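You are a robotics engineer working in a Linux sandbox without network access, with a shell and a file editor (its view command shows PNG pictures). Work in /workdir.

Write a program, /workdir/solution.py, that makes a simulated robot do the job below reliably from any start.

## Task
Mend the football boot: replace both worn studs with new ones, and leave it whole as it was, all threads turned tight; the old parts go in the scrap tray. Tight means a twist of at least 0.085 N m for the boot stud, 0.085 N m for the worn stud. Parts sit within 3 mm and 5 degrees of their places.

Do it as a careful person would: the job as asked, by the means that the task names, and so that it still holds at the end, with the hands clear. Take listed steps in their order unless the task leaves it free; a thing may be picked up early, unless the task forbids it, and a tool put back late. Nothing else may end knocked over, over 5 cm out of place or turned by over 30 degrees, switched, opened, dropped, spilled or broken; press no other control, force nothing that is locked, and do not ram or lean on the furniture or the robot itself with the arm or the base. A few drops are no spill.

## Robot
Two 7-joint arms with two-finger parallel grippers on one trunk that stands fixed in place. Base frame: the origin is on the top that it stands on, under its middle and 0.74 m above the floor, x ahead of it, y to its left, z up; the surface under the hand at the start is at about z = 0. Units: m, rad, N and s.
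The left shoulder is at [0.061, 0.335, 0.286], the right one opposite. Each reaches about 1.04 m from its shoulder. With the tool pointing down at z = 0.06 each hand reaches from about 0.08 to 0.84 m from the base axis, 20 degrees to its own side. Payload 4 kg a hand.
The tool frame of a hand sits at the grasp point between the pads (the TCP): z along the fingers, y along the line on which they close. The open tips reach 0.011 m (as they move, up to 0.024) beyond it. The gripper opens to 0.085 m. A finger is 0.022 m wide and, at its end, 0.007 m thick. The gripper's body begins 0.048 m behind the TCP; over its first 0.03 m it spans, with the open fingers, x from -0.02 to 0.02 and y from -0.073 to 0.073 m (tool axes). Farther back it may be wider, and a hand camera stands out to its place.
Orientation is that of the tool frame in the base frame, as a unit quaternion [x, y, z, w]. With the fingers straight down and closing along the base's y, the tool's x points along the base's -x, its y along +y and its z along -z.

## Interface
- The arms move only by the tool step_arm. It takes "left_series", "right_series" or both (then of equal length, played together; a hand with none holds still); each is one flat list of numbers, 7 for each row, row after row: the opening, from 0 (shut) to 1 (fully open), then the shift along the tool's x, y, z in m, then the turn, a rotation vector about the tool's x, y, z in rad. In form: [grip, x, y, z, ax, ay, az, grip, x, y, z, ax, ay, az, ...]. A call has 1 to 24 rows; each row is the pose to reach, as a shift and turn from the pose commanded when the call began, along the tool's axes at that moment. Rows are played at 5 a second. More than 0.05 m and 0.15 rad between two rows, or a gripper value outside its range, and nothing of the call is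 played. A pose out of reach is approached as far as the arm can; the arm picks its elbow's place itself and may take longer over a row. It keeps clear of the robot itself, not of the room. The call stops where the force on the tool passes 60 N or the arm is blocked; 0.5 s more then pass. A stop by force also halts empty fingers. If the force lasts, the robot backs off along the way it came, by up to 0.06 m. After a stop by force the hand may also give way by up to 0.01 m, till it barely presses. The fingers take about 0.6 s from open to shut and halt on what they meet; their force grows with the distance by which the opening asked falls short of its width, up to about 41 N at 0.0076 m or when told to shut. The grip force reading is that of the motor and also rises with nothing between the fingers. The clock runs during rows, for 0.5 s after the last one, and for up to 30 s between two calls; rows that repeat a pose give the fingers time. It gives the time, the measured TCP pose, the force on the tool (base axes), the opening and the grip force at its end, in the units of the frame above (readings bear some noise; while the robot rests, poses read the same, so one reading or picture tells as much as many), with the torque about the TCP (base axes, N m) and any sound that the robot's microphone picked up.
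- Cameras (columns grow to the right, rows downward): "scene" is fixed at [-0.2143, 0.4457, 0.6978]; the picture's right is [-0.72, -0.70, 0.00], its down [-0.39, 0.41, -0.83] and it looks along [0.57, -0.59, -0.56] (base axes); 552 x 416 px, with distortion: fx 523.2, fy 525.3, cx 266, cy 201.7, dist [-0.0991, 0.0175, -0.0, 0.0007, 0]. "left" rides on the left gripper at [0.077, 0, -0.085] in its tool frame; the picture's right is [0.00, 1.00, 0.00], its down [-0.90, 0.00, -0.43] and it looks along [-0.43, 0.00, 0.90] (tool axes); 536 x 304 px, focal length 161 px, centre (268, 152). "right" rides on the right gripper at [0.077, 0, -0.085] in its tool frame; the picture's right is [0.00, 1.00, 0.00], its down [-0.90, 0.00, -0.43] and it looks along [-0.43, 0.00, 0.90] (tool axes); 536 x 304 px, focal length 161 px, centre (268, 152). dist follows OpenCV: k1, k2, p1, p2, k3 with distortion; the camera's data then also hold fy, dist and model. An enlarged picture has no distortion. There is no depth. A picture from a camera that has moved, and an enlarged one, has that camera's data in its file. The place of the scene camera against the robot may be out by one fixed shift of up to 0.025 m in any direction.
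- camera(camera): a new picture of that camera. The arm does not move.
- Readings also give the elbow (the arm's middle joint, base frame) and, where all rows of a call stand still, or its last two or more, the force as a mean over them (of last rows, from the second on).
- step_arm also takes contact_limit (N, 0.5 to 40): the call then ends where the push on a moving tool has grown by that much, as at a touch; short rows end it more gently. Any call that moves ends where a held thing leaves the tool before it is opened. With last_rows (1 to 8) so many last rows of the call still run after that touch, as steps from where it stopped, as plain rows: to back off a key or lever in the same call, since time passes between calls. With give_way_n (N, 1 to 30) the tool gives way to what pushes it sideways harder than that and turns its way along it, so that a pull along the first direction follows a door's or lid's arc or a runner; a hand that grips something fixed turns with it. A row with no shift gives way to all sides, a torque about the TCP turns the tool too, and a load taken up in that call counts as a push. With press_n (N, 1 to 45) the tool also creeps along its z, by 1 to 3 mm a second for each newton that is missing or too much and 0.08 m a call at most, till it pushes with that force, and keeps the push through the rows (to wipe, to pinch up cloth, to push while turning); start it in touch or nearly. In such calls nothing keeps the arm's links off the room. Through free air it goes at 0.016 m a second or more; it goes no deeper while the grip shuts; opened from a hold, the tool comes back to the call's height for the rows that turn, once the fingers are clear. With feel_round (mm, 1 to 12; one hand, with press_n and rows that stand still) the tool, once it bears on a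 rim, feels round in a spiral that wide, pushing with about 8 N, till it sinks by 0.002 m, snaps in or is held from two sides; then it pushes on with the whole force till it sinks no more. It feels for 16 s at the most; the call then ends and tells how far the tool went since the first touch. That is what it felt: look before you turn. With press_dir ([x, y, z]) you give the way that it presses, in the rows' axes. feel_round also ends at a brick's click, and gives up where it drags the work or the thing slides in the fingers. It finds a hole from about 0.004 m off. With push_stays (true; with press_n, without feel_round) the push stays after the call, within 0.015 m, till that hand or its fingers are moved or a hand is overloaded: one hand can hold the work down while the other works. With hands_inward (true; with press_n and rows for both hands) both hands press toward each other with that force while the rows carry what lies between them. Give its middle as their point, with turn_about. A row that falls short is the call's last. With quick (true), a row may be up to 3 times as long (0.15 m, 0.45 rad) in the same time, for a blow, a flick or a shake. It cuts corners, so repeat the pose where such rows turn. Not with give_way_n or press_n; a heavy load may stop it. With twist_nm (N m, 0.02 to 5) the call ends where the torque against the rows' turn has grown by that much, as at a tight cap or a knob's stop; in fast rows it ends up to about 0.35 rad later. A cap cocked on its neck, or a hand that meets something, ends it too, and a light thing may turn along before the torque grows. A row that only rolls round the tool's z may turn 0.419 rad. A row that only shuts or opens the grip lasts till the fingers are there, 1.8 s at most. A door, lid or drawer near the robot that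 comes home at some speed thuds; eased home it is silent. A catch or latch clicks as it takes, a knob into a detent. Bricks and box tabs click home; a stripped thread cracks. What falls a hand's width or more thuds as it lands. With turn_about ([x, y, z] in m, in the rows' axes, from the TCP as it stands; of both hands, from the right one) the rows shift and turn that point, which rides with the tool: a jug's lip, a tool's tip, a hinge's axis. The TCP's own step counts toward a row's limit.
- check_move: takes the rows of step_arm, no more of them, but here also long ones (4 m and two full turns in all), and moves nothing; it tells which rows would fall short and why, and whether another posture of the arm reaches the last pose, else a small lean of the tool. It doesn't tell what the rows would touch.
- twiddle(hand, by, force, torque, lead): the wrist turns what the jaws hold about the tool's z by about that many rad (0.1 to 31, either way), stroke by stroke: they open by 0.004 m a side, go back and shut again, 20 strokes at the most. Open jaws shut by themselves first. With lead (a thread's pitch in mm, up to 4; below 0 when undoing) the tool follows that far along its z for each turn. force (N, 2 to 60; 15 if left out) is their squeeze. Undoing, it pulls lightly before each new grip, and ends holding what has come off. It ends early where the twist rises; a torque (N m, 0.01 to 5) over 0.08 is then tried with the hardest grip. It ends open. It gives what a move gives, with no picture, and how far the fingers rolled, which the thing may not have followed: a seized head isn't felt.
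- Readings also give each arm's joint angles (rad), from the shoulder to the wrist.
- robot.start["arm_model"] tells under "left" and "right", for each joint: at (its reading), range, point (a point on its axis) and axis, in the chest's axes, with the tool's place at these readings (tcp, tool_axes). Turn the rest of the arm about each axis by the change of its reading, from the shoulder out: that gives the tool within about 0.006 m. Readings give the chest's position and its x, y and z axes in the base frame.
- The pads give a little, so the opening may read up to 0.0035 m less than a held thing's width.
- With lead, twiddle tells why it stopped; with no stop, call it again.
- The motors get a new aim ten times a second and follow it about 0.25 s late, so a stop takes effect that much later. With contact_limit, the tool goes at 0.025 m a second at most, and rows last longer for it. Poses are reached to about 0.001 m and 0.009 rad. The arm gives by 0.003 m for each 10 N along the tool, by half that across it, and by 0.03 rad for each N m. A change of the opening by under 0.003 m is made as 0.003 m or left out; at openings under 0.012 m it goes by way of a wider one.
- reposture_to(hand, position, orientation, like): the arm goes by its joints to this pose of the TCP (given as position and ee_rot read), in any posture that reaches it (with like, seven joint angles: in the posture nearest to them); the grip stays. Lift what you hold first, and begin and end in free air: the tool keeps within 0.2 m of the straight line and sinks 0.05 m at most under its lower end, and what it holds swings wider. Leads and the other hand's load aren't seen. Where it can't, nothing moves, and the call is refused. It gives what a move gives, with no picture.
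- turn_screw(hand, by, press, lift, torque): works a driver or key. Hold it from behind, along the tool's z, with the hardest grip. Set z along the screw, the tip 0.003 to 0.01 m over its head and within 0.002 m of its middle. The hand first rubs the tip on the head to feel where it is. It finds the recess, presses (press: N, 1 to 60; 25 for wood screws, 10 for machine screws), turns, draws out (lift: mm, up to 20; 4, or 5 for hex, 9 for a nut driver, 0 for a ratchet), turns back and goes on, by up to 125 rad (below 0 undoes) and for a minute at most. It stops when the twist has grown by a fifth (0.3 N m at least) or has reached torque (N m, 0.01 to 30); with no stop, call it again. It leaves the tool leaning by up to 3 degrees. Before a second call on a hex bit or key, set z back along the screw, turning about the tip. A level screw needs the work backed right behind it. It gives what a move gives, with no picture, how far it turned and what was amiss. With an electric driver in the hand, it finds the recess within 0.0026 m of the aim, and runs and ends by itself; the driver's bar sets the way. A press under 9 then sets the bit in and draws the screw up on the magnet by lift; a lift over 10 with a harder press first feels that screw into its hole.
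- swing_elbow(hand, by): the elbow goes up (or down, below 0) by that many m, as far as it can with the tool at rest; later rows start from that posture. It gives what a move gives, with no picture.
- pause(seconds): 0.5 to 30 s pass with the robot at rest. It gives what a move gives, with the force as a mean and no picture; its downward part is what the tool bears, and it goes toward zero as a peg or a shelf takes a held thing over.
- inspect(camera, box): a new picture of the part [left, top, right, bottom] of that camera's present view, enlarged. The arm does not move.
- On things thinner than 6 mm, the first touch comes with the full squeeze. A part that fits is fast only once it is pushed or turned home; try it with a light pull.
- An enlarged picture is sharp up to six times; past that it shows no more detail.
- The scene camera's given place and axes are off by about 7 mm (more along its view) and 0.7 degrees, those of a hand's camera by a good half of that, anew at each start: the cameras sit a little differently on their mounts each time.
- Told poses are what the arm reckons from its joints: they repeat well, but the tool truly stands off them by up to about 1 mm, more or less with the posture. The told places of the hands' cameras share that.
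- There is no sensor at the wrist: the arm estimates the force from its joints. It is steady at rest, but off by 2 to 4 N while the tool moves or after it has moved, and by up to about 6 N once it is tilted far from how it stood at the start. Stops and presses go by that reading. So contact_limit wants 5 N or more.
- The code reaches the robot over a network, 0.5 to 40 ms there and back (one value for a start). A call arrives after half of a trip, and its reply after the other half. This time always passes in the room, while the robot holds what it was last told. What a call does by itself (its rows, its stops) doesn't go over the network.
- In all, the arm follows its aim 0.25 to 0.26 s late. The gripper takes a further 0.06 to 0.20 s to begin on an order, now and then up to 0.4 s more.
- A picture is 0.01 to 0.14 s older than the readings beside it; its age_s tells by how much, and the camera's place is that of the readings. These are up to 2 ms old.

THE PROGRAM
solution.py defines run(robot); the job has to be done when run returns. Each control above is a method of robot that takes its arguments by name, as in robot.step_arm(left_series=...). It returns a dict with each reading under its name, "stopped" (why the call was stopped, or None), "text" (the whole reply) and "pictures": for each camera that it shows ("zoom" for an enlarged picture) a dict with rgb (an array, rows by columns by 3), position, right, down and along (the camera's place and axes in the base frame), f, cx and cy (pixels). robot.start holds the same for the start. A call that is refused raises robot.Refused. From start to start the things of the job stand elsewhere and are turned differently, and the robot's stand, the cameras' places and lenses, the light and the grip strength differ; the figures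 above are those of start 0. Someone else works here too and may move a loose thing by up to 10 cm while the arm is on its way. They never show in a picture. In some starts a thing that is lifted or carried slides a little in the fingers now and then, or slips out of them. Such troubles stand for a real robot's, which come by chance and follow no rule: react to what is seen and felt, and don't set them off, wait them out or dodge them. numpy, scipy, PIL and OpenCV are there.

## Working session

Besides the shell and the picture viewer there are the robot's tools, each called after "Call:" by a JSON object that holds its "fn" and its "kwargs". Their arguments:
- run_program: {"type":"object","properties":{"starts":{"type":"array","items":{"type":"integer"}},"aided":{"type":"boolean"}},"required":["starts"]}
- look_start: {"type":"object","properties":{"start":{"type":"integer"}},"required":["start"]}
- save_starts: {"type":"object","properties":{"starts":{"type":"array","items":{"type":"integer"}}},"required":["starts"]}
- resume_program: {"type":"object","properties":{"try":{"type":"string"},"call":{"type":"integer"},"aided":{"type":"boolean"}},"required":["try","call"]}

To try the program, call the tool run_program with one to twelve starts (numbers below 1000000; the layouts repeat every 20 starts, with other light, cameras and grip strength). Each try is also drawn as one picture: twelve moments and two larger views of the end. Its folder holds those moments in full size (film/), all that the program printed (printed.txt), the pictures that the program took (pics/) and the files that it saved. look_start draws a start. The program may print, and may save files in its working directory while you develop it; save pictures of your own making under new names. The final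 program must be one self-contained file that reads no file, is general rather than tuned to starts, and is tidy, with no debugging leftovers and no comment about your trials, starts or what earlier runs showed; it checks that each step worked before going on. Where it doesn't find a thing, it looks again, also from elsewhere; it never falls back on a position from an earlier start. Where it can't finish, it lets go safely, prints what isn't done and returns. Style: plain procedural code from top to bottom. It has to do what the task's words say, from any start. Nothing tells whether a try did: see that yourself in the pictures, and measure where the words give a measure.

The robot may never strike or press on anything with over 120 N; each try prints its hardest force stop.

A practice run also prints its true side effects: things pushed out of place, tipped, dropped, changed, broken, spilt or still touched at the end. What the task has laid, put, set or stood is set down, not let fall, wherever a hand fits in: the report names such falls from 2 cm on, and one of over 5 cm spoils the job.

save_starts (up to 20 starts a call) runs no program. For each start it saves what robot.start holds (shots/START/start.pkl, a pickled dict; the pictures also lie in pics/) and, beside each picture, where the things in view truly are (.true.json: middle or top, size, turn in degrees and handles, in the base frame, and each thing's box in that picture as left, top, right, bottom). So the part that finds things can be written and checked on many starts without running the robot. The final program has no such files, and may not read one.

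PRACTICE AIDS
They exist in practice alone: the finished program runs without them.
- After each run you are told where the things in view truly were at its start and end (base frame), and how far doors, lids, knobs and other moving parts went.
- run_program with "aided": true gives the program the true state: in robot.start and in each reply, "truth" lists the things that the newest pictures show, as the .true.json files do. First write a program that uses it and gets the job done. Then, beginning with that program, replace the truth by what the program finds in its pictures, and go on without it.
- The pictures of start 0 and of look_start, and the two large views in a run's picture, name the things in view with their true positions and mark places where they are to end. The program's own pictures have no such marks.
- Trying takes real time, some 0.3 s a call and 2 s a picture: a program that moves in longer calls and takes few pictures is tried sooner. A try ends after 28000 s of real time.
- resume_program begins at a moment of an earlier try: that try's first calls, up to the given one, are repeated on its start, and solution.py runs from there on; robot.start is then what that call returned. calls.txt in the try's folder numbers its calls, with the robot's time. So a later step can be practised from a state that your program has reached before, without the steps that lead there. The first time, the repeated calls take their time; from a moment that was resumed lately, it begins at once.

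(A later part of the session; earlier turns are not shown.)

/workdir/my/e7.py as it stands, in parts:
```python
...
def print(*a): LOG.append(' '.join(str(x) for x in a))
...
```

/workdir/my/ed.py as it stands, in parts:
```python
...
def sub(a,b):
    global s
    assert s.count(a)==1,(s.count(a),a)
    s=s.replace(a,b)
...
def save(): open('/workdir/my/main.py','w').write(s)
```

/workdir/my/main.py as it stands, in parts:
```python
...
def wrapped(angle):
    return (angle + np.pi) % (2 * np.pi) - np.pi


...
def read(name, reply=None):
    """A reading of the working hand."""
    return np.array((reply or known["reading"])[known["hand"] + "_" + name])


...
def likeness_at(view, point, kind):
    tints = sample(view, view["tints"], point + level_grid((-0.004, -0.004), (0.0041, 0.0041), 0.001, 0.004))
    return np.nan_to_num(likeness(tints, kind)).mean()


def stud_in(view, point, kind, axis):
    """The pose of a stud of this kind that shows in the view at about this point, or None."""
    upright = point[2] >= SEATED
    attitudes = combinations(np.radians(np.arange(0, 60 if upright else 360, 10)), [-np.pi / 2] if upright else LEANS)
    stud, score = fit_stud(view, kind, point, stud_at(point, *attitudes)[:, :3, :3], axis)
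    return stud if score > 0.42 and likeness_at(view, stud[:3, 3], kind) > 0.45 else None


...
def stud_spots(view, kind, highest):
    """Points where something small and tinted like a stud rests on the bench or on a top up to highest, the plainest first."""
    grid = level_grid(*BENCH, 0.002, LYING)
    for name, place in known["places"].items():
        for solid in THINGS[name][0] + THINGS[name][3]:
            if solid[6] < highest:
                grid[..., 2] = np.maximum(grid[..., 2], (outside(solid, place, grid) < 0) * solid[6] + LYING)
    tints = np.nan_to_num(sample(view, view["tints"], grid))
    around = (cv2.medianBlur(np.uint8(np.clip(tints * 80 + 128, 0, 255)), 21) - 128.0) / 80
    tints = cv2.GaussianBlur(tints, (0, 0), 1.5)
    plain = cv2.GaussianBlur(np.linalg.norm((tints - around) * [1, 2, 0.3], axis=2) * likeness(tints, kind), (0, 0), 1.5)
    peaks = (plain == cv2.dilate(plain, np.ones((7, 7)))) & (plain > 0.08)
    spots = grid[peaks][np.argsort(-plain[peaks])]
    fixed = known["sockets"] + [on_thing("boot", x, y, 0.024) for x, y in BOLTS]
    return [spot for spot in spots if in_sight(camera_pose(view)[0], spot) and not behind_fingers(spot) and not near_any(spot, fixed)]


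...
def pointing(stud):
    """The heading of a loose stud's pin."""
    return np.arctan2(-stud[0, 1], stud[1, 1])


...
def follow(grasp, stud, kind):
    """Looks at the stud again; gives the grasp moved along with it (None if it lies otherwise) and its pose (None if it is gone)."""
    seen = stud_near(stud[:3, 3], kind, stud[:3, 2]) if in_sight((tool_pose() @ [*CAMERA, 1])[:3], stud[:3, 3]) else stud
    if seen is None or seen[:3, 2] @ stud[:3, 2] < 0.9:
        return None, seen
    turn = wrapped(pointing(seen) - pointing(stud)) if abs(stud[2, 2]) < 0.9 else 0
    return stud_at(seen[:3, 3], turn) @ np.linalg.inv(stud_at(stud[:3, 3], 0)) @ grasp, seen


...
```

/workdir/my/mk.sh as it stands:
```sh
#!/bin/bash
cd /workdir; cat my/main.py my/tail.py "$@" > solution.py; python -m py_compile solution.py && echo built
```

View /workdir/my/m.png

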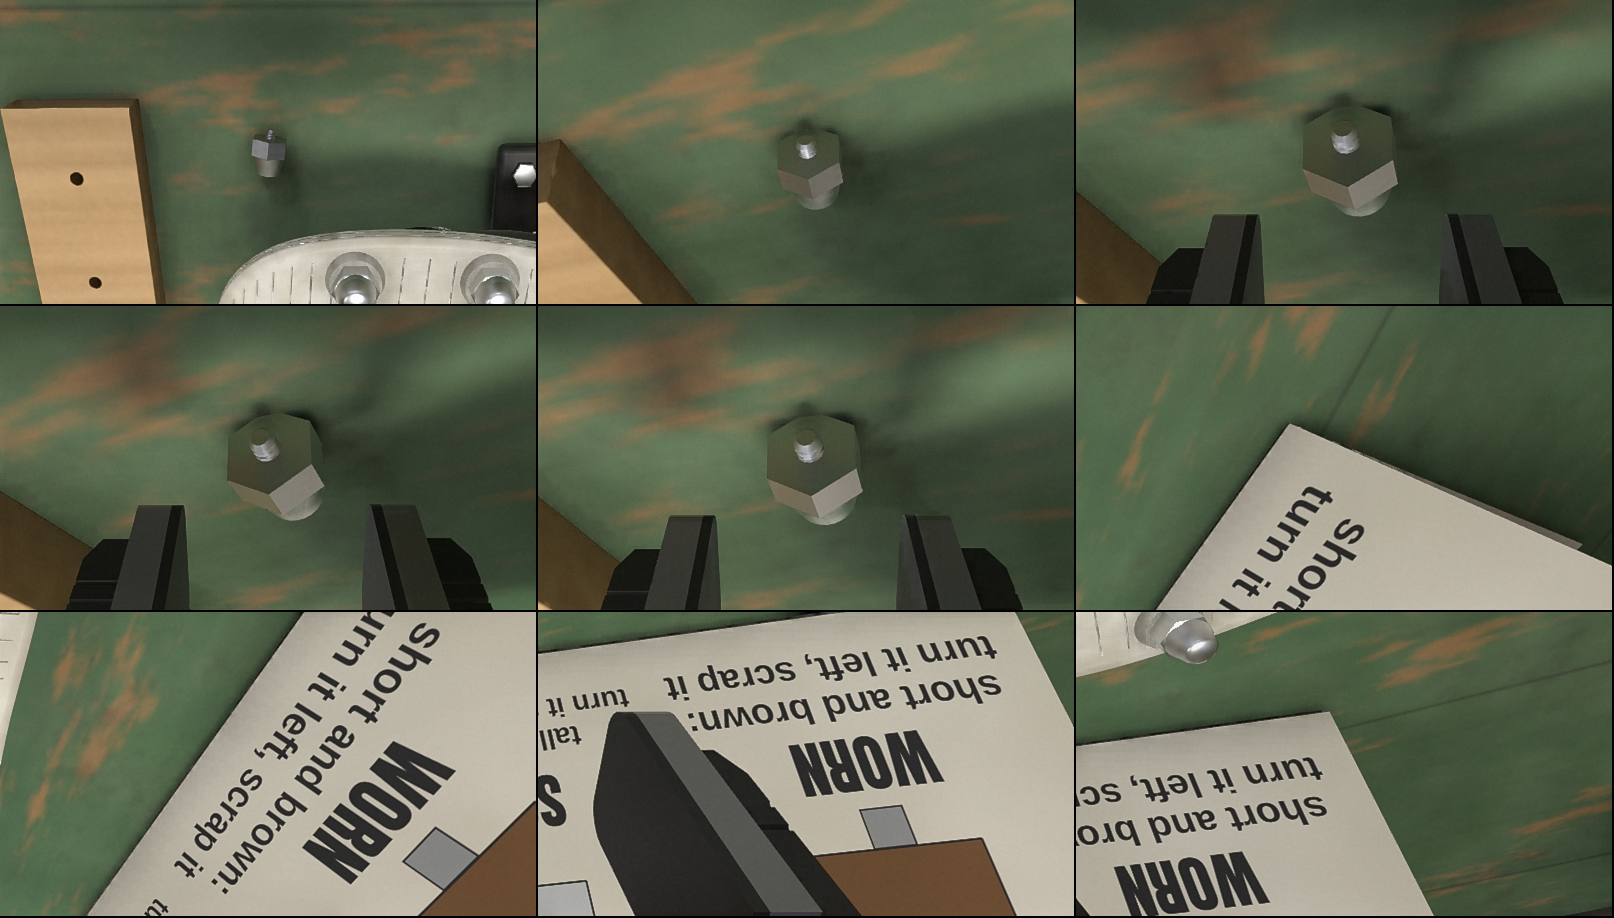

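```bash
cd /workdir; cat > my/t30.py <<'E'
import re,glob,numpy as np,cv2
R=[]
for f in sorted(glob.glob('runs/0[1-9][0-9]_*/log.txt')):
    run=f.split('/')[1]
    if int(run[:3])<16: continue
    for l in open(f):
        m=re.match(r'\s*(\d+)\s+\d+\s+< fit_stud (\w+) \[(.*?)\] = \(P\((.*?) h.*?\),([\d.]+)\)(.*) like ([\d.]+) ([\d.]+)',l)
        if not m: continue
        p=np.array(m[4].split(),float)/1e3
        t=re.findall(r'TRUE (\w+) \[(.*?)\]',m[6])
        true=''
        for k,c in t:
            c=np.array(c.split(','),float)
            if np.linalg.norm(c-p)<0.008: true={'boot':'new','worn':'worn'}[k]
        R.append((run,int(m[1]),m[2],true,float(m[5]),float(m[7]),float(m[8]),p))
im=np.full((640,1280,3),255,np.uint8)
for run,n,kind,true,s,a,b,p in R:
    l=a if kind=='new' else b
    col=(0,160,0) if true==kind else (0,0,255) if true=='' else (255,0,0)
    cv2.circle(im,(int(20+s*600+(640 if kind=='worn' else 0)),int(620-l*600)),2,col,-1)
    if true==kind and (s<0.48 or l<0.55) : print('weak',run,n,kind,s,a,b,p)
    if true!=kind and s>0.38 and l>0.15: print('FALSE',run,n,kind,true,s,a,b,p)
for o in (0,640):
    for g in np.arange(0,1.01,.1):
        cv2.line(im,(int(o+20+g*600),20),(int(o+20+g*600),620),(200,200,200)); cv2.line(im,(o+20,int(620-g*600)),(o+620,int(620-g*600)),(200,200,200))
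cv2.imwrite('my/m.png',im); print(len(R))
E
python my/t30.py | grep -v "030_start73.*0.5345\|030_start73.*0.533" | awk '{k=$1 $2 $4; c[k]++; if(c[k]<=3) print}' | cut -c1-120
```

```text
weak 017_start27 66 new 0.433 0.95 0.03 [ 0.3096 -0.2078  0.008 ]
FALSE 017_start27 68 new  0.383 0.97 0.04 [0.1656 0.029  0.024 ]
FALSE 017_start27 73 new  0.416 0.91 0.03 [0.2478 0.0332 0.024 ]
weak 017_start31 63 new 0.422 0.84 0.11 [ 0.2479 -0.1134  0.008 ]
FALSE 017_start31 68 new  0.456 0.98 0.04 [0.3449 0.1212 0.024 ]
FALSE 017_start31 75 new  0.389 0.72 0.11 [0.0103 0.1735 0.008 ]
weak 017_start31 113 new 0.448 0.81 0.04 [ 0.1642 -0.3805  0.008 ]
FALSE 017_start31 118 new  0.394 0.97 0.04 [0.3466 0.1293 0.024 ]
FALSE 017_start32 35 worn  0.408 0.04 0.69 [0.4886 0.1792 0.008 ]
weak 017_start32 63 new 0.463 0.88 0.08 [ 0.3149 -0.1701  0.008 ]
FALSE 017_start32 70 new  0.438 0.98 0.05 [0.3432 0.1272 0.024 ]
FALSE 017_start32 71 new  0.423 0.97 0.06 [0.2612 0.0062 0.024 ]
FALSE 017_start32 81 new  0.435 0.73 0.14 [0.5008 0.1226 0.008 ]
weak 017_start32 344 new 0.437 0.82 0.09 [0.395  0.2981 0.008 ]
weak 017_start32 376 new 0.477 0.87 0.09 [0.4504 0.1795 0.008 ]
weak 017_start39 32 worn 0.43 0.03 0.98 [0.2189 0.1576 0.012 ]
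FALSE 017_start39 65 new  0.417 0.98 0.05 [0.2129 0.0715 0.024 ]
FALSE 017_start39 69 new  0.413 0.96 0.04 [0.2056 0.0726 0.024 ]
FALSE 021_start20 13 new  0.381 0.9 0.03 [0.2512 0.0042 0.024 ]
FALSE 021_start20 21 new  0.39 0.97 0.03 [0.2576 0.0109 0.024 ]
FALSE 021_start20 22 new  0.415 0.97 0.04 [0.3489 0.1359 0.024 ]
weak 021_start20 76 new 0.371 0.67 0.09 [ 0.3379 -0.1418  0.008 ]
weak 021_start20 80 new 0.473 0.64 0.01 [ 0.3339 -0.1448  0.008 ]
weak 021_start20 172 new 0.452 0.59 0.08 [ 0.3392 -0.1421  0.008 ]
FALSE 021_start28 15 new  0.385 0.83 0.02 [ 0.2072 -0.0031  0.024 ]
FALSE 021_start28 92 new  0.391 0.98 0.04 [0.2063 0.1216 0.024 ]
weak 021_start28 122 new 0.43 0.98 0.06 [ 0.2522 -0.2761  0.008 ]
FALSE 021_start28 129 new  0.423 0.91 0.03 [0.2066 0.1242 0.024 ]
weak 021_start28 260 new 0.592 0.4 0.11 [ 0.2558 -0.2752  0.008 ]
weak 021_start28 338 new 0.428 0.96 0.06 [ 0.2572 -0.2774  0.008 ]
weak 021_start31 16 new 0.452 0.84 0.11 [ 0.2482 -0.1141  0.008 ]
FALSE 021_start31 20 new  0.381 0.97 0.04 [0.2563 0.1185 0.024 ]
FALSE 021_start31 21 new  0.422 0.97 0.04 [0.3432 0.1205 0.024 ]
FALSE 021_start31 22 new  0.412 0.98 0.04 [0.2543 0.0009 0.024 ]
weak 021_start31 216 new 0.339 0.76 0.06 [ 0.3558 -0.2736  0.008 ]
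weak 021_start31 309 new 0.457 0.88 0.04 [0.2418 0.0618 0.008 ]
FALSE 021_start32 22 new  0.425 0.98 0.04 [0.3432 0.1316 0.024 ]
FALSE 021_start32 23 new  0.39 0.96 0.06 [0.262  0.0063 0.024 ]
FALSE 021_start32 33 new  0.406 0.72 0.16 [0.5029 0.1283 0.008 ]
weak 021_start32 77 new 0.473 0.83 0.05 [ 0.3199 -0.3001  0.008 ]
weak 021_start32 107 new 0.473 0.77 0.09 [0.2655 0.2255 0.012 ]
weak 021_start32 150 new 0.456 0.94 0.06 [ 0.4021 -0.2141  0.008 ]
FALSE 022_start23 37 new  0.394 1.0 0.04 [0.4966 0.443  0.008 ]
FALSE 022_start23 95 new  0.396 0.82 0.12 [0.0245 0.1436 0.008 ]
FALSE 022_start23 99 new  0.392 1.0 0.04 [0.4945 0.4379 0.008 ]
FALSE 022_start26 28 new  0.403 0.92 0.06 [ 0.5429 -0.3498  0.008 ]
FALSE 022_start26 37 new  0.39 0.69 0.13 [0.0473 0.1472 0.008 ]
FALSE 022_start26 40 new  0.394 0.87 0.11 [0.5269 0.2796 0.008 ]
FALSE 022_start26 116 worn  0.386 0.62 0.16 [0.2159 0.4316 0.008 ]
weak 022_start26 128 new 0.577 0.48 0.04 [0.4009 0.2246 0.012 ]
weak 022_start31 24 new 0.432 0.87 0.02 [0.2375 0.0552 0.008 ]
weak 022_start31 25 new 0.408 0.9 0.09 [ 0.2425 -0.1111  0.008 ]
FALSE 022_start31 125 worn  0.442 0.18 0.64 [0.3579 0.1719 0.008 ]
FALSE 022_start31 145 new  0.414 0.55 0.1 [ 0.0179 -0.2804  0.008 ]
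weak 022_start31 239 new 0.615 0.26 0.16 [0.2906 0.2182 0.012 ]
FALSE 022_start31 245 new  0.466 0.87 0.1 [ 0.2423 -0.2435  0.008 ]
FALSE 022_start31 250 new  0.461 0.8 0.14 [ 0.2169 -0.3091  0.008 ]
FALSE 022_start32 83 new  0.389 0.69 0.13 [0.0129 0.1512 0.008 ]
FALSE 022_start32 88 new  0.39 0.76 0.14 [0.5036 0.1347 0.008 ]
FALSE 022_start32 174 new  0.429 0.73 0.17 [0.5176 0.1663 0.008 ]
weak 022_start32 305 new 0.463 0.92 0.06 [ 0.3344 -0.0279  0.132 ]
FALSE 024_start31 17 new  0.384 0.87 0.05 [ 0.1089 -0.0573  0.008 ]
FALSE 024_start31 29 new  0.43 0.82 0.04 [0.0179 0.0602 0.008 ]
FALSE 024_start31 35 new  0.434 0.82 0.04 [0.021  0.0595 0.008 ]
weak 025_start62 72 new 0.373 0.85 0.05 [ 0.3579 -0.2051  0.008 ]
weak 025_start63 174 new 0.31 0.73 0.05 [ 0.379  -0.3393  0.008 ]
weak 025_start63 178 new 0.389 0.92 0.02 [ 0.3726 -0.3441  0.008 ]
weak 025_start67 76 new 0.476 0.95 0.03 [ 0.3049 -0.2061  0.008 ]
weak 025_start67 151 new 0.638 0.53 0.07 [ 0.4159 -0.3388  0.008 ]
FALSE 025_start67 315 new  0.389 0.94 0.07 [ 0.4659 -0.0178  0.097 ]
FALSE 025_start67 317 new  0.445 0.96 0.07 [0.4784 0.0348 0.097 ]
weak 025_start71 206 new 0.466 0.83 0.11 [ 0.2422 -0.1121  0.008 ]
weak 025_start71 252 new 0.407 0.88 0.02 [ 0.2406 -0.1105  0.008 ]
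weak 025_start71 260 new 0.467 0.85 0.11 [ 0.2422 -0.1124  0.008 ]
weak 030_start61 226 new 0.465 0.91 0.06 [0.3332 0.0208 0.132 ]
FALSE 030_start72 77 new  0.385 0.71 0.15 [ 0.1209 -0.2264  0.008 ]
weak 030_start72 101 new 0.706 0.43 0.04 [ 0.4102 -0.2398  0.008 ]
weak 030_start72 118 new 0.479 0.81 0.09 [ 0.3179 -0.3041  0.008 ]
FALSE 030_start72 176 new  0.384 0.68 0.16 [0.0502 0.1249 0.008 ]
weak 030_start72 200 new 0.642 0.45 0.05 [ 0.4422 -0.1095  0.008 ]
weak 030_start73 99 new 0.729 0.33 0.07 [ 0.2475 -0.1227  0.008 ]
weak 030_start73 243 new 0.731 0.54 0.1 [ 0.2471 -0.1226  0.008 ]
weak 030_start73 246 new 0.734 0.33 0.07 [ 0.2474 -0.1224  0.008 ]
FALSE 030_start73 289 new  0.401 0.94 0.07 [ 0.5006 -0.2038  0.097 ]
FALSE 030_start73 660 new  0.404 0.95 0.07 [ 0.4995 -0.2038  0.097 ]
FALSE 030_start73 695 new  0.467 0.96 0.06 [0.5349 0.0172 0.097 ]
2178
```

View /workdir/my/m.png

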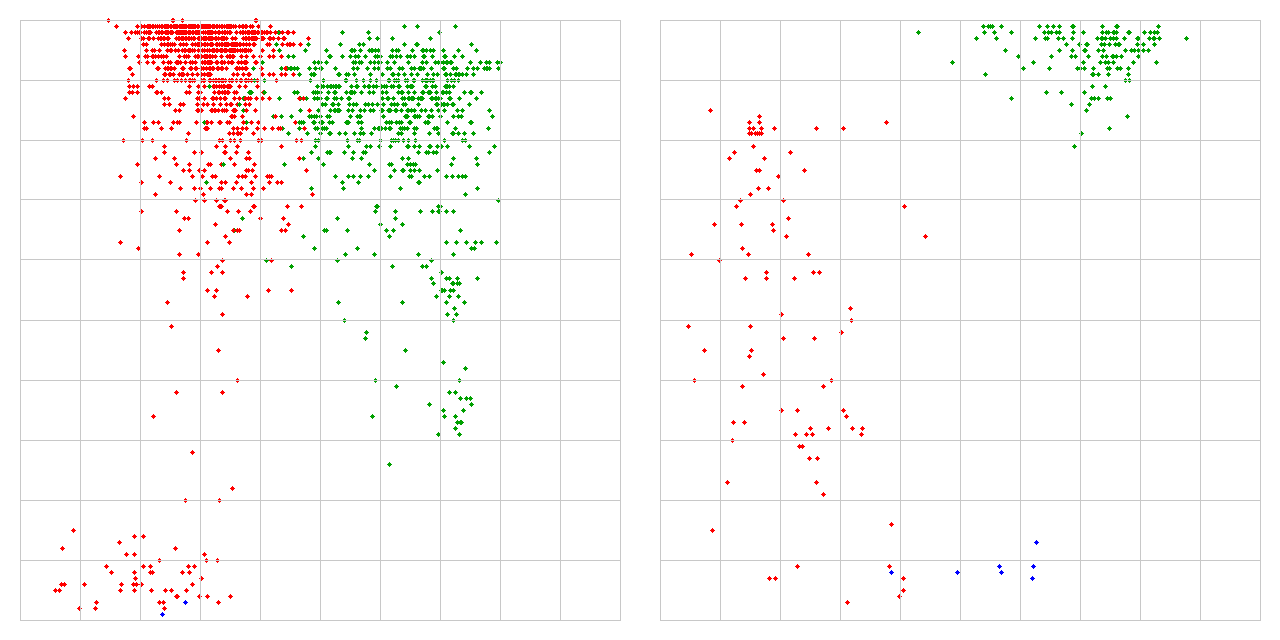

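```bash
cd /workdir; cat my/ed.py; cp my/main.py my/main_v4.py; python - <<'E'
exec(open('my/ed.py').read())
sub('''    return stud if score > 0.42 and likeness_at(view, stud[:3, 3], kind) > 0.45 else None
''','''    # Bright faces mirror the bench, so a clear outline needs less of the right tint.
    return stud if score > 0.42 and likeness_at(view, stud[:3, 3], kind) > (0.45 if score < 0.55 else 0.22) else None
''')
sub('''            if solid[6] < highest:
''','''            if solid[6] < highest and name != "chart":
''')
sub('''    turn = wrapped(pointing(seen) - pointing(stud)) if abs(stud[2, 2]) < 0.9 else 0
''','''    turn = wrapped(pointing(seen) - pointing(stud))
    turn *= abs(turn) > 0.08 and abs(stud[2, 2]) < 0.9
''')
save()
E
my/mk.sh; grep -c "REFUSED" runs/030_*/log.txt; grep -c "OFF" runs/030_*/log.txt; grep -c "> drag" runs/030_*/log.txt; grep -c "> take" runs/030_*/log.txt
```

```text
s=open('/workdir/my/main.py').read()
def sub(a,b):
    global s
    assert s.count(a)==1,(s.count(a),a)
    s=s.replace(a,b)
def between(a,b,new):
    global s
    i=s.index(a); j=s.index(b,i) if b else len(s)
    s=s[:i]+new+s[j:]
def save(): open('/workdir/my/main.py','w').write(s)
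built
runs/030_start60/log.txt:0
runs/030_start61/log.txt:0
runs/030_start64/log.txt:0
runs/030_start68/log.txt:3
runs/030_start72/log.txt:1
runs/030_start73/log.txt:0
runs/030_start76/log.txt:0
runs/030_start79/log.txt:0
runs/030_start60/log.txt:0
runs/030_start61/log.txt:1
runs/030_start64/log.txt:0
runs/030_start68/log.txt:0
runs/030_start72/log.txt:0
runs/030_start73/log.txt:1
runs/030_start76/log.txt:0
runs/030_start79/log.txt:0
runs/030_start60/log.txt:0
runs/030_start61/log.txt:0
runs/030_start64/log.txt:0
runs/030_start68/log.txt:0
runs/030_start72/log.txt:0
runs/030_start73/log.txt:4
runs/030_start76/log.txt:0
runs/030_start79/log.txt:0
runs/030_start60/log.txt:7
runs/030_start61/log.txt:6
runs/030_start64/log.txt:7
runs/030_start68/log.txt:7
runs/030_start72/log.txt:11
runs/030_start73/log.txt:49
runs/030_start76/log.txt:7
runs/030_start79/log.txt:9
```

```bash
cd /workdir; grep -h -B2 -A4 "REFUSED" runs/030_start68/log.txt runs/030_start72/log.txt | cut -c1-200
```

```text
 92  546      - repost 139.7 25.9 286.6 g18.3 F [-2.3, 0.3, -1.7]   
 93  549      - repost 289.2 -204.6 208.7 g17.9 F [-1.6, -2.4, 1.2]   
 93  549      REFUSED reposture_to it found no way there; nothing moved [ 1.11  0.25 -0.11  2.22  0.66  1.17  2.45] -> [1.17 0.26 0.   2.76 1.43 0.99 2.82]
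 94  550      - step_a 316.0 -242.7 210.2 g17.9 F [-0.8, -1.5, 0.4]   
 95  551      - step_a 335.8 -269.5 211.9 g17.9 F [0.5, -0.6, 0.5]   
 96  553      - step_a 340.6 -279.6 212.4 g17.9 F [-0.7, -1.0, -0.3]   
 97  554      - step_a 340.4 -279.9 212.2 g17.9 F [-0.1, -2.3, -0.3]   
--
104  570    < fit_stud new [0.4400 -0.3300 0.0080] = (P(438.2 -328.4 8.0 h148 l-54),0.752) TRUE boot [0.439, -0.327, 0.01] y58.0 t35 like 0.88 0.04
104  570    > take P(438.2 -328.4 8.0 h148 l-54) new
104  570      REFUSED reposture_to it found no way there; nothing moved [ 1.13  0.96 -0.05  2.45  1.43  1.03  2.83] -> [ 1.13  0.26 -0.05  2.75  1.43  1.03  2.83]
105  576      - step_a 364.7 -267.6 127.8 g28.1 F [2.3, -3.0, -1.0]   
106  576      - step_a 364.5 -267.5 129.4 g28.1 F [1.9, -2.8, -0.6]   
107  577      - step_a 364.4 -267.4 130.7 g28.1 F [1.5, -2.3, -0.8]   
108  581      - repost 334.4 -369.7 160.9 g28.1 F [-2.8, 0.4, 1.0]   
--
192  894    < take = P(349.5 -333.4 8.0 h-80 l-54) 
192  894    > take P(349.5 -333.4 8.0 h-80 l-54) new
192  894      REFUSED reposture_to it found no way there; nothing moved [ 0.68  0.43 -0.04  2.28  0.7   0.81  0.54] -> [ 0.68 -0.27 -0.04  2.58  0.7   0.81  0.54]
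193  898      - step_a 319.0 -290.6 160.4 g27.7 F [-0.1, -0.2, 1.4]   
194  898      - step_a 298.4 -310.9 190.9 g27.7 F [0.6, -1.2, -1.3]   
195  900      - step_a 286.8 -322.3 202.1 g27.7 F [-0.6, -1.7, 0.7]   
196  910      - repost 338.1 -267.2 108.7 g27.7 F [-1.3, -1.1, 1.8]   
--
301 1154   > start_thread [0.2826 0.1022 0.1280]
302 1156     - repost 474.9 161.4 136.1 g18.3 F [0.6, -2.9, -0.7]   
302 1156     REFUSED reposture_to it found no way there; nothing moved [ 1.08  1.4   0.1   0.02  0.39  2.01 -2.12] -> [1.11 0.93 0.02 0.85 0.27 1.48 0.09]
303 1157     - step_a 474.2 166.4 140.9 g17.5 F [1.0, -2.7, -1.4]   
304 1158     - step_a 472.0 172.3 148.0 g17.5 F [-0.2, -2.8, -2.5]   
305 1160     - step_a 468.0 174.4 152.6 g17.5 F [0.4, -2.4, -0.6]   
306 1161     - step_a 463.1 177.8 158.0 g17.5 F [1.3, -2.8, -1.6]   
```

Call:
{"fn": "run_program", "kwargs": {"starts": [93,65,66,69,70,91,74,75,77,78], "aided": true}}

```text
start 93: the program ran to its end; ended at 1125 s after 241 calls; force stops 0; side effects: none; picture: runs/031_start93/film.png
truly, at the start (base frame, m): boot stud middle [0.387, -0.178, 0.008], turned -13.0 degrees; boot stud middle [0.322, 0.104, 0.13], turned 180.0 degrees; boot stud middle [0.274, -0.028, 0.13], turned 180.0 degrees; boot stud middle [0.25, -0.122, 0.008], turned 81.0 degrees; boot stud middle [0.273, -0.081, 0.13], turned 180.0 degrees; boot stud middle [0.331, -0.081, 0.13], turned 180.0 degrees; worn stud middle [0.283, 0.104, 0.127], turned 180.0 degrees; worn stud middle [0.335, -0.028, 0.127], turned 180.0 degrees; scrap tin top [0.318, 0.198, 0.004], turned 1.0 degrees; stud chart middle [0.581, -0.102, 0.133], turned -100.0 degrees; stud holder middle [0.285, -0.215, 0.011], turned -90.0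 degrees; scrap tray middle [0.318, 0.198, 0.014], turned 1.0 degrees
truly, at the end (base frame, m): boot stud middle [0.283, 0.104, 0.13], turned 115.0 degrees; boot stud middle [0.322, 0.104, 0.13], turned 180.0 degrees; boot stud middle [0.274, -0.028, 0.13], turned 180.0 degrees; boot stud middle [0.335, -0.028, 0.13], turned 160.0 degrees; boot stud middle [0.273, -0.081, 0.13], turned 180.0 degrees; boot stud middle [0.331, -0.081, 0.13], turned 180.0 degrees; worn stud middle [0.344, 0.211, 0.013], turned -150.0 degrees; worn stud middle [0.297, 0.197, 0.013], turned 91.0 degrees; scrap tin top [0.318, 0.198, 0.004], turned 1.0 degrees; scrap tray middle [0.318, 0.198, 0.014], turned 1.0 degrees; stud chart middle [0.581, -0.102, 0.133], turned -100.0 degrees; stud holder middle [0.285, -0.215, 0.011], turned -90.0 degrees

start 65: the program ran to its end; ended at 1173 s after 231 calls; force stops 0; side effects: none; picture: runs/031_start65/film.png
truly, at the start (base frame, m): boot stud middle [0.131, -0.034, 0.008], turned -78.0 degrees; boot stud middle [0.271, 0.004, 0.13], turned 180.0 degrees; boot stud middle [0.224, -0.128, 0.13], turned 180.0 degrees; boot stud middle [0.368, -0.266, 0.008], turned 103.0 degrees; boot stud middle [0.223, -0.181, 0.13], turned 180.0 degrees; boot stud middle [0.281, -0.181, 0.13], turned 180.0 degrees; worn stud middle [0.233, 0.004, 0.127], turned 180.0 degrees; worn stud middle [0.285, -0.128, 0.127], turned 180.0 degrees; scrap tin top [0.376, -0.014, 0.004], turned -74.0 degrees; stud chart middle [0.603, -0.031, 0.133], turned -95.0 degrees; stud holder middle [0.235, -0.315, 0.011], turned -90.0 degrees; dubbin can middle [0.64, -0.58, 0.039], turned -90.0 degrees; scrap tray middle [0.376, -0.014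, 0.014], turned -74.0 degrees
truly, at the end (base frame, m): boot stud middle [0.233, 0.004, 0.13], turned 101.0 degrees; boot stud middle [0.271, 0.004, 0.13], turned 180.0 degrees; boot stud middle [0.224, -0.128, 0.13], turned 180.0 degrees; boot stud middle [0.285, -0.128, 0.13], turned 161.0 degrees; boot stud middle [0.223, -0.181, 0.13], turned 180.0 degrees; boot stud middle [0.281, -0.181, 0.13], turned 180.0 degrees; worn stud middle [0.392, -0.034, 0.013], turned 119.0 degrees; worn stud middle [0.379, 0.014, 0.013], turned -180.0 degrees; scrap tin top [0.376, -0.014, 0.004], turned -74.0 degrees; scrap tray middle [0.376, -0.014, 0.014], turned -74.0 degrees; stud holder middle [0.235, -0.315, 0.011], turned -90.0 degrees; stud chart middle [0.603, -0.031, 0.133], turned -95.0 degrees

start 66: the program ran to its end; ended at 1263 s after 292 calls; force stops 0; side effects: none; picture: runs/031_start66/film.png
truly, at the start (base frame, m): boot stud middle [0.334, -0.058, 0.008], turned -67.0 degrees; boot stud middle [0.322, 0.204, 0.13], turned 180.0 degrees; boot stud middle [0.274, 0.072, 0.13], turned 180.0 degrees; boot stud middle [0.197, 0.053, 0.008], turned 45.0 degrees; boot stud middle [0.273, 0.019, 0.13], turned 180.0 degrees; boot stud middle [0.331, 0.019, 0.13], turned 180.0 degrees; worn stud middle [0.283, 0.204, 0.127], turned 180.0 degrees; worn stud middle [0.335, 0.072, 0.127], turned 180.0 degrees; scrap tin top [0.406, 0.252, 0.004], turned -80.0 degrees; scrap tray middle [0.406, 0.252, 0.014], turned -80.0 degrees; stud holder middle [0.294, -0.032, 0.011], turned -54.0 degrees; stud chart middle [0.614, -0.013, 0.133], turned -89.0 degrees
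truly, at the end (base frame, m): boot stud middle [0.283, 0.204, 0.13], turned 149.0 degrees; boot stud middle [0.322, 0.204, 0.13], turned 180.0 degrees; boot stud middle [0.274, 0.072, 0.13], turned 180.0 degrees; boot stud middle [0.335, 0.072, 0.13], turned 143.0 degrees; boot stud middle [0.273, 0.019, 0.13], turned 180.0 degrees; boot stud middle [0.331, 0.019, 0.13], turned 180.0 degrees; worn stud middle [0.422, 0.229, 0.013], turned 150.0 degrees; worn stud middle [0.39, 0.272, 0.013], turned -120.0 degrees; scrap tin top [0.406, 0.252, 0.004], turned -80.0 degrees; scrap tray middle [0.406, 0.252, 0.014], turned -80.0 degrees; stud holder middle [0.294, -0.032, 0.011], turned -54.0 degrees; stud chart middle [0.614, -0.013, 0.133], turned -89.0 degrees

start 69: the program ran to its end; ended at 2040 s after 662 calls; force stops 0; side effects: none; picture: runs/031_start69/film.png
truly, at the start (base frame, m): boot stud middle [0.385, -0.154, 0.008], turned 31.0 degrees; boot stud middle [0.322, 0.154, 0.13], turned 180.0 degrees; boot stud middle [0.274, 0.022, 0.13], turned 180.0 degrees; boot stud middle [0.232, 0.124, 0.008], turned 81.0 degrees; boot stud middle [0.273, -0.031, 0.13], turned 180.0 degrees; boot stud middle [0.331, -0.031, 0.13], turned 180.0 degrees; worn stud middle [0.283, 0.154, 0.127], turned 180.0 degrees; worn stud middle [0.335, 0.022, 0.127], turned 180.0 degrees; scrap tin top [0.275, 0.295, 0.004], turned -90.0 degrees; stud chart middle [0.581, -0.049, 0.133], turned -100.0 degrees; stud holder middle [0.285, -0.165, 0.011], turned -90.0 degrees; scrap tray middle [0.275, 0.295, 0.014], turned -90.0 degrees
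truly, at the end (base frame, m): boot stud middle [0.283, 0.154, 0.13], turned 112.0 degrees; boot stud middle [0.322, 0.154, 0.13], turned 180.0 degrees; boot stud middle [0.274, 0.022, 0.13], turned 180.0 degrees; boot stud middle [0.335, 0.022, 0.13], turned 19.0 degrees; boot stud middle [0.273, -0.031, 0.13], turned 180.0 degrees; boot stud middle [0.331, -0.031, 0.13], turned 180.0 degrees; worn stud middle [0.26, 0.269, 0.013], turned -180.0 degrees; worn stud middle [0.26, 0.319, 0.013], turned -119.0 degrees; scrap tin top [0.275, 0.295, 0.004], turned -90.0 degrees; stud chart middle [0.581, -0.049, 0.133], turned -100.0 degrees; stud holder middle [0.285, -0.165, 0.011], turned -90.0 degrees; scrap tray middle [0.275, 0.295, 0.014], turned -90.0 degrees

start 70: the program ran to its end; ended at 1118 s after 224 calls; force stops 0; side effects: none; picture: runs/031_start70/film.png
truly, at the start (base frame, m): boot stud middle [0.426, -0.077, 0.008], turned 120.0 degrees; boot stud middle [0.321, 0.154, 0.13], turned 180.0 degrees; boot stud middle [0.274, 0.022, 0.13], turned 180.0 degrees; boot stud middle [0.407, 0.11, 0.008], turned -84.0 degrees; boot stud middle [0.273, -0.031, 0.13], turned 180.0 degrees; boot stud middle [0.331, -0.031, 0.13], turned 180.0 degrees; worn stud middle [0.283, 0.154, 0.127], turned 180.0 degrees; worn stud middle [0.335, 0.022, 0.127], turned 180.0 degrees; scrap tin top [0.186, 0.162, 0.004], turned -95.0 degrees; stud holder middle [0.285, -0.165, 0.011], turned -90.0 degrees; scrap tray middle [0.186, 0.162, 0.014], turned -95.0 degrees; stud chart middle [0.634, 0.003, 0.133], turned -89.0 degrees
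truly, at the end (base frame, m): boot stud middle [0.283, 0.154, 0.13], turned 116.0 degrees; boot stud middle [0.321, 0.154, 0.13], turned 180.0 degrees; boot stud middle [0.274, 0.022, 0.13], turned 180.0 degrees; boot stud middle [0.335, 0.022, 0.13], turned -35.0 degrees; boot stud middle [0.273, -0.031, 0.13], turned 180.0 degrees; boot stud middle [0.331, -0.031, 0.13], turned 180.0 degrees; worn stud middle [0.169, 0.135, 0.013], turned -90.0 degrees; worn stud middle [0.172, 0.185, 0.013], turned 133.0 degrees; scrap tin top [0.186, 0.162, 0.004], turned -95.0 degrees; stud holder middle [0.285, -0.165, 0.011], turned -90.0 degrees; scrap tray middle [0.186, 0.162, 0.014], turned -95.0 degrees; stud chart middle [0.634, 0.003, 0.133], turned -89.0 degrees

start 91: the program ran to its end; ended at 1533 s after 397 calls; force stops 0; side effects: none; picture: runs/031_start91/film.png
truly, at the start (base frame, m): boot stud middle [0.245, -0.109, 0.008], turned 132.0 degrees; boot stud middle [0.322, 0.104, 0.13], turned 180.0 degrees; boot stud middle [0.274, -0.028, 0.13], turned 180.0 degrees; boot stud middle [0.238, 0.058, 0.008], turned -1.0 degrees; boot stud middle [0.273, -0.081, 0.13], turned 180.0 degrees; boot stud middle [0.331, -0.081, 0.13], turned 180.0 degrees; worn stud middle [0.283, 0.104, 0.127], turned 180.0 degrees; worn stud middle [0.335, -0.028, 0.127], turned 180.0 degrees; scrap tin top [0.275, 0.245, 0.004], turned -90.0 degrees; stud holder middle [0.32, -0.093, 0.011], turned -95.0 degrees; stud chart middle [0.588, 0.058, 0.133], turned -93.0 degrees; scrap tray middle [0.275, 0.245, 0.014], turned -90.0 degrees
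truly, at the end (base frame, m): boot stud middle [0.283, 0.104, 0.13], turned 109.0 degrees; boot stud middle [0.322, 0.104, 0.13], turned 180.0 degrees; boot stud middle [0.274, -0.028, 0.13], turned 180.0 degrees; boot stud middle [0.335, -0.028, 0.13], turned 55.0 degrees; boot stud middle [0.273, -0.081, 0.13], turned 180.0 degrees; boot stud middle [0.331, -0.081, 0.13], turned 180.0 degrees; worn stud middle [0.266, 0.222, 0.013], turned -150.0 degrees; worn stud middle [0.265, 0.269, 0.013], turned -155.0 degrees; scrap tin top [0.275, 0.245, 0.004], turned -90.0 degrees; stud holder middle [0.323, -0.093, 0.011], turned -95.0 degrees; stud chart middle [0.588, 0.058, 0.133], turned -93.0 degrees; scrap tray middle [0.275, 0.245, 0.014], turned -90.0 degrees

start 74: the program ran to its end; ended at 1316 s after 313 calls; force stops 0; side effects: none; picture: runs/031_start74/film.png
truly, at the start (base frame, m): boot stud middle [0.189, 0.081, 0.008], turned 88.0 degrees; boot stud middle [0.322, 0.154, 0.13], turned 180.0 degrees; boot stud middle [0.274, 0.022, 0.13], turned 180.0 degrees; boot stud middle [0.416, 0.045, 0.008], turned 27.0 degrees; boot stud middle [0.273, -0.031, 0.13], turned 180.0 degrees; boot stud middle [0.331, -0.031, 0.13], turned 180.0 degrees; worn stud middle [0.283, 0.154, 0.127], turned 180.0 degrees; worn stud middle [0.335, 0.022, 0.127], turned 180.0 degrees; scrap tin top [0.275, 0.295, 0.004], turned -90.0 degrees; stud holder middle [0.285, -0.165, 0.011], turned -90.0 degrees; stud chart middle [0.626, 0.032, 0.133], turned -87.0 degrees; scrap tray middle [0.275, 0.295, 0.014], turned -90.0 degrees
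truly, at the end (base frame, m): boot stud middle [0.335, 0.022, 0.13], turned 59.0 degrees; boot stud middle [0.322, 0.154, 0.13], turned 180.0 degrees; boot stud middle [0.274, 0.022, 0.13], turned 180.0 degrees; boot stud middle [0.283, 0.154, 0.13], turned 90.0 degrees; boot stud middle [0.273, -0.031, 0.13], turned 180.0 degrees; boot stud middle [0.331, -0.031, 0.13], turned 180.0 degrees; worn stud middle [0.264, 0.317, 0.013], turned 180.0 degrees; worn stud middle [0.264, 0.269, 0.013], turned -180.0 degrees; scrap tin top [0.275, 0.295, 0.004], turned -90.0 degrees; scrap tray middle [0.275, 0.295, 0.014], turned -90.0 degrees; stud chart middle [0.626, 0.032, 0.133], turned -87.0 degrees; stud holder middle [0.285, -0.165, 0.011], turned -90.0 degrees

start 75: the program ran to its end; ended at 1139 s after 231 calls; force stops 0; side effects: none; picture: runs/031_start75/film.png
truly, at the start (base frame, m): boot stud middle [0.28, -0.103, 0.008], turned -54.0 degrees; boot stud middle [0.271, 0.154, 0.13], turned 180.0 degrees; boot stud middle [0.224, 0.022, 0.13], turned 180.0 degrees; boot stud middle [0.326, -0.196, 0.008], turned 148.0 degrees; boot stud middle [0.223, -0.031, 0.13], turned 180.0 degrees; boot stud middle [0.281, -0.031, 0.13], turned 180.0 degrees; worn stud middle [0.233, 0.154, 0.127], turned 180.0 degrees; worn stud middle [0.285, 0.022, 0.127], turned 180.0 degrees; scrap tin top [0.119, 0.078, 0.004], turned 89.0 degrees; stud chart middle [0.539, 0.003, 0.133], turned -86.0 degrees; stud holder middle [0.235, -0.165, 0.011], turned -90.0 degrees
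truly, at the end (base frame, m): boot stud middle [0.233, 0.154, 0.13], turned 127.0 degrees; boot stud middle [0.271, 0.154, 0.13], turned 180.0 degrees; boot stud middle [0.224, 0.022, 0.13], turned 180.0 degrees; boot stud middle [0.285, 0.022, 0.13], turned 150.0 degrees; boot stud middle [0.223, -0.031, 0.13], turned 180.0 degrees; boot stud middle [0.281, -0.031, 0.13], turned 180.0 degrees; worn stud middle [0.109, 0.1, 0.013], turned -150.0 degrees; worn stud middle [0.135, 0.051, 0.013], turned 180.0 degrees; scrap tin top [0.119, 0.078, 0.004], turned 89.0 degrees; stud chart middle [0.539, 0.003, 0.133], turned -86.0 degrees; scrap tray middle [0.119, 0.078, 0.014], turned 89.0 degrees; stud holder middle [0.235, -0.165, 0.011], turned -90.0 degrees

start 77: the program ran to its end; ended at 1356 s after 334 calls; force stops 0; side effects: none; picture: runs/031_start77/film.png
truly, at the start (base frame, m): boot stud middle [0.127, -0.278, 0.008], turned -63.0 degrees; boot stud middle [0.271, 0.054, 0.13], turned 180.0 degrees; boot stud middle [0.224, -0.078, 0.13], turned 180.0 degrees; boot stud middle [0.336, -0.311, 0.008], turned 102.0 degrees; boot stud middle [0.223, -0.131, 0.13], turned 180.0 degrees; boot stud middle [0.281, -0.131, 0.13], turned 180.0 degrees; worn stud middle [0.233, 0.054, 0.127], turned 180.0 degrees; worn stud middle [0.285, -0.078, 0.127], turned 180.0 degrees; scrap tin top [0.149, 0.114, 0.004], turned -123.0 degrees; stud chart middle [0.481, 0.015, 0.133], turned -91.0 degrees; stud holder middle [0.235, -0.265, 0.011], turned -90.0 degrees
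truly, at the end (base frame, m): boot stud middle [0.285, -0.078, 0.13], turned 6.0 degrees; boot stud middle [0.271, 0.054, 0.13], turned 180.0 degrees; boot stud middle [0.224, -0.078, 0.13], turned 180.0 degrees; boot stud middle [0.233, 0.054, 0.13], turned 142.0 degrees; boot stud middle [0.223, -0.131, 0.13], turned 180.0 degrees; boot stud middle [0.281, -0.131, 0.13], turned 180.0 degrees; worn stud middle [0.16, 0.131, 0.013], turned 180.0 degrees; worn stud middle [0.126, 0.097, 0.013], turned -150.0 degrees; scrap tin top [0.149, 0.114, 0.004], turned -123.0 degrees; stud chart middle [0.481, 0.015, 0.133], turned -91.0 degrees; stud holder middle [0.235, -0.265, 0.011], turned -90.0 degrees; scrap tray middle [0.149, 0.114, 0.014], turned -123.0 degrees

start 78: the program ran to its end; ended at 1152 s after 245 calls; force stops 0; side effects: none; picture: runs/031_start78/film.png
truly, at the start (base frame, m): boot stud middle [0.361, -0.131, 0.008], turned 129.0 degrees; boot stud middle [0.321, 0.104, 0.13], turned 180.0 degrees; boot stud middle [0.274, -0.028, 0.13], turned 180.0 degrees; boot stud middle [0.372, -0.225, 0.008], turned 12.0 degrees; boot stud middle [0.273, -0.081, 0.13], turned 180.0 degrees; boot stud middle [0.331, -0.081, 0.13], turned 180.0 degrees; worn stud middle [0.283, 0.104, 0.127], turned 180.0 degrees; worn stud middle [0.335, -0.028, 0.127], turned 180.0 degrees; scrap tin top [0.176, 0.037, 0.004], turned 108.0 degrees; stud chart middle [0.601, -0.011, 0.133], turned -103.0 degrees; stud holder middle [0.285, -0.215, 0.011], turned -90.0 degrees; scrap tray middle [0.176, 0.037, 0.014], turned 108.0 degrees
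truly, at the end (base frame, m): boot stud middle [0.283, 0.104, 0.13], turned 110.0 degrees; boot stud middle [0.321, 0.104, 0.13], turned 180.0 degrees; boot stud middle [0.274, -0.028, 0.13], turned 180.0 degrees; boot stud middle [0.335, -0.028, 0.13], turned 123.0 degrees; boot stud middle [0.273, -0.081, 0.13], turned 180.0 degrees; boot stud middle [0.331, -0.081, 0.13], turned 180.0 degrees; worn stud middle [0.197, 0.017, 0.013], turned 180.0 degrees; worn stud middle [0.184, 0.063, 0.013], turned -120.0 degrees; scrap tin top [0.176, 0.037, 0.004], turned 108.0 degrees; scrap tray middle [0.176, 0.037, 0.014], turned 108.0 degrees; stud chart middle [0.601, -0.011, 0.133], turned -103.0 degrees; stud holder middle [0.285, -0.215, 0.011], turned -90.0 degrees
```

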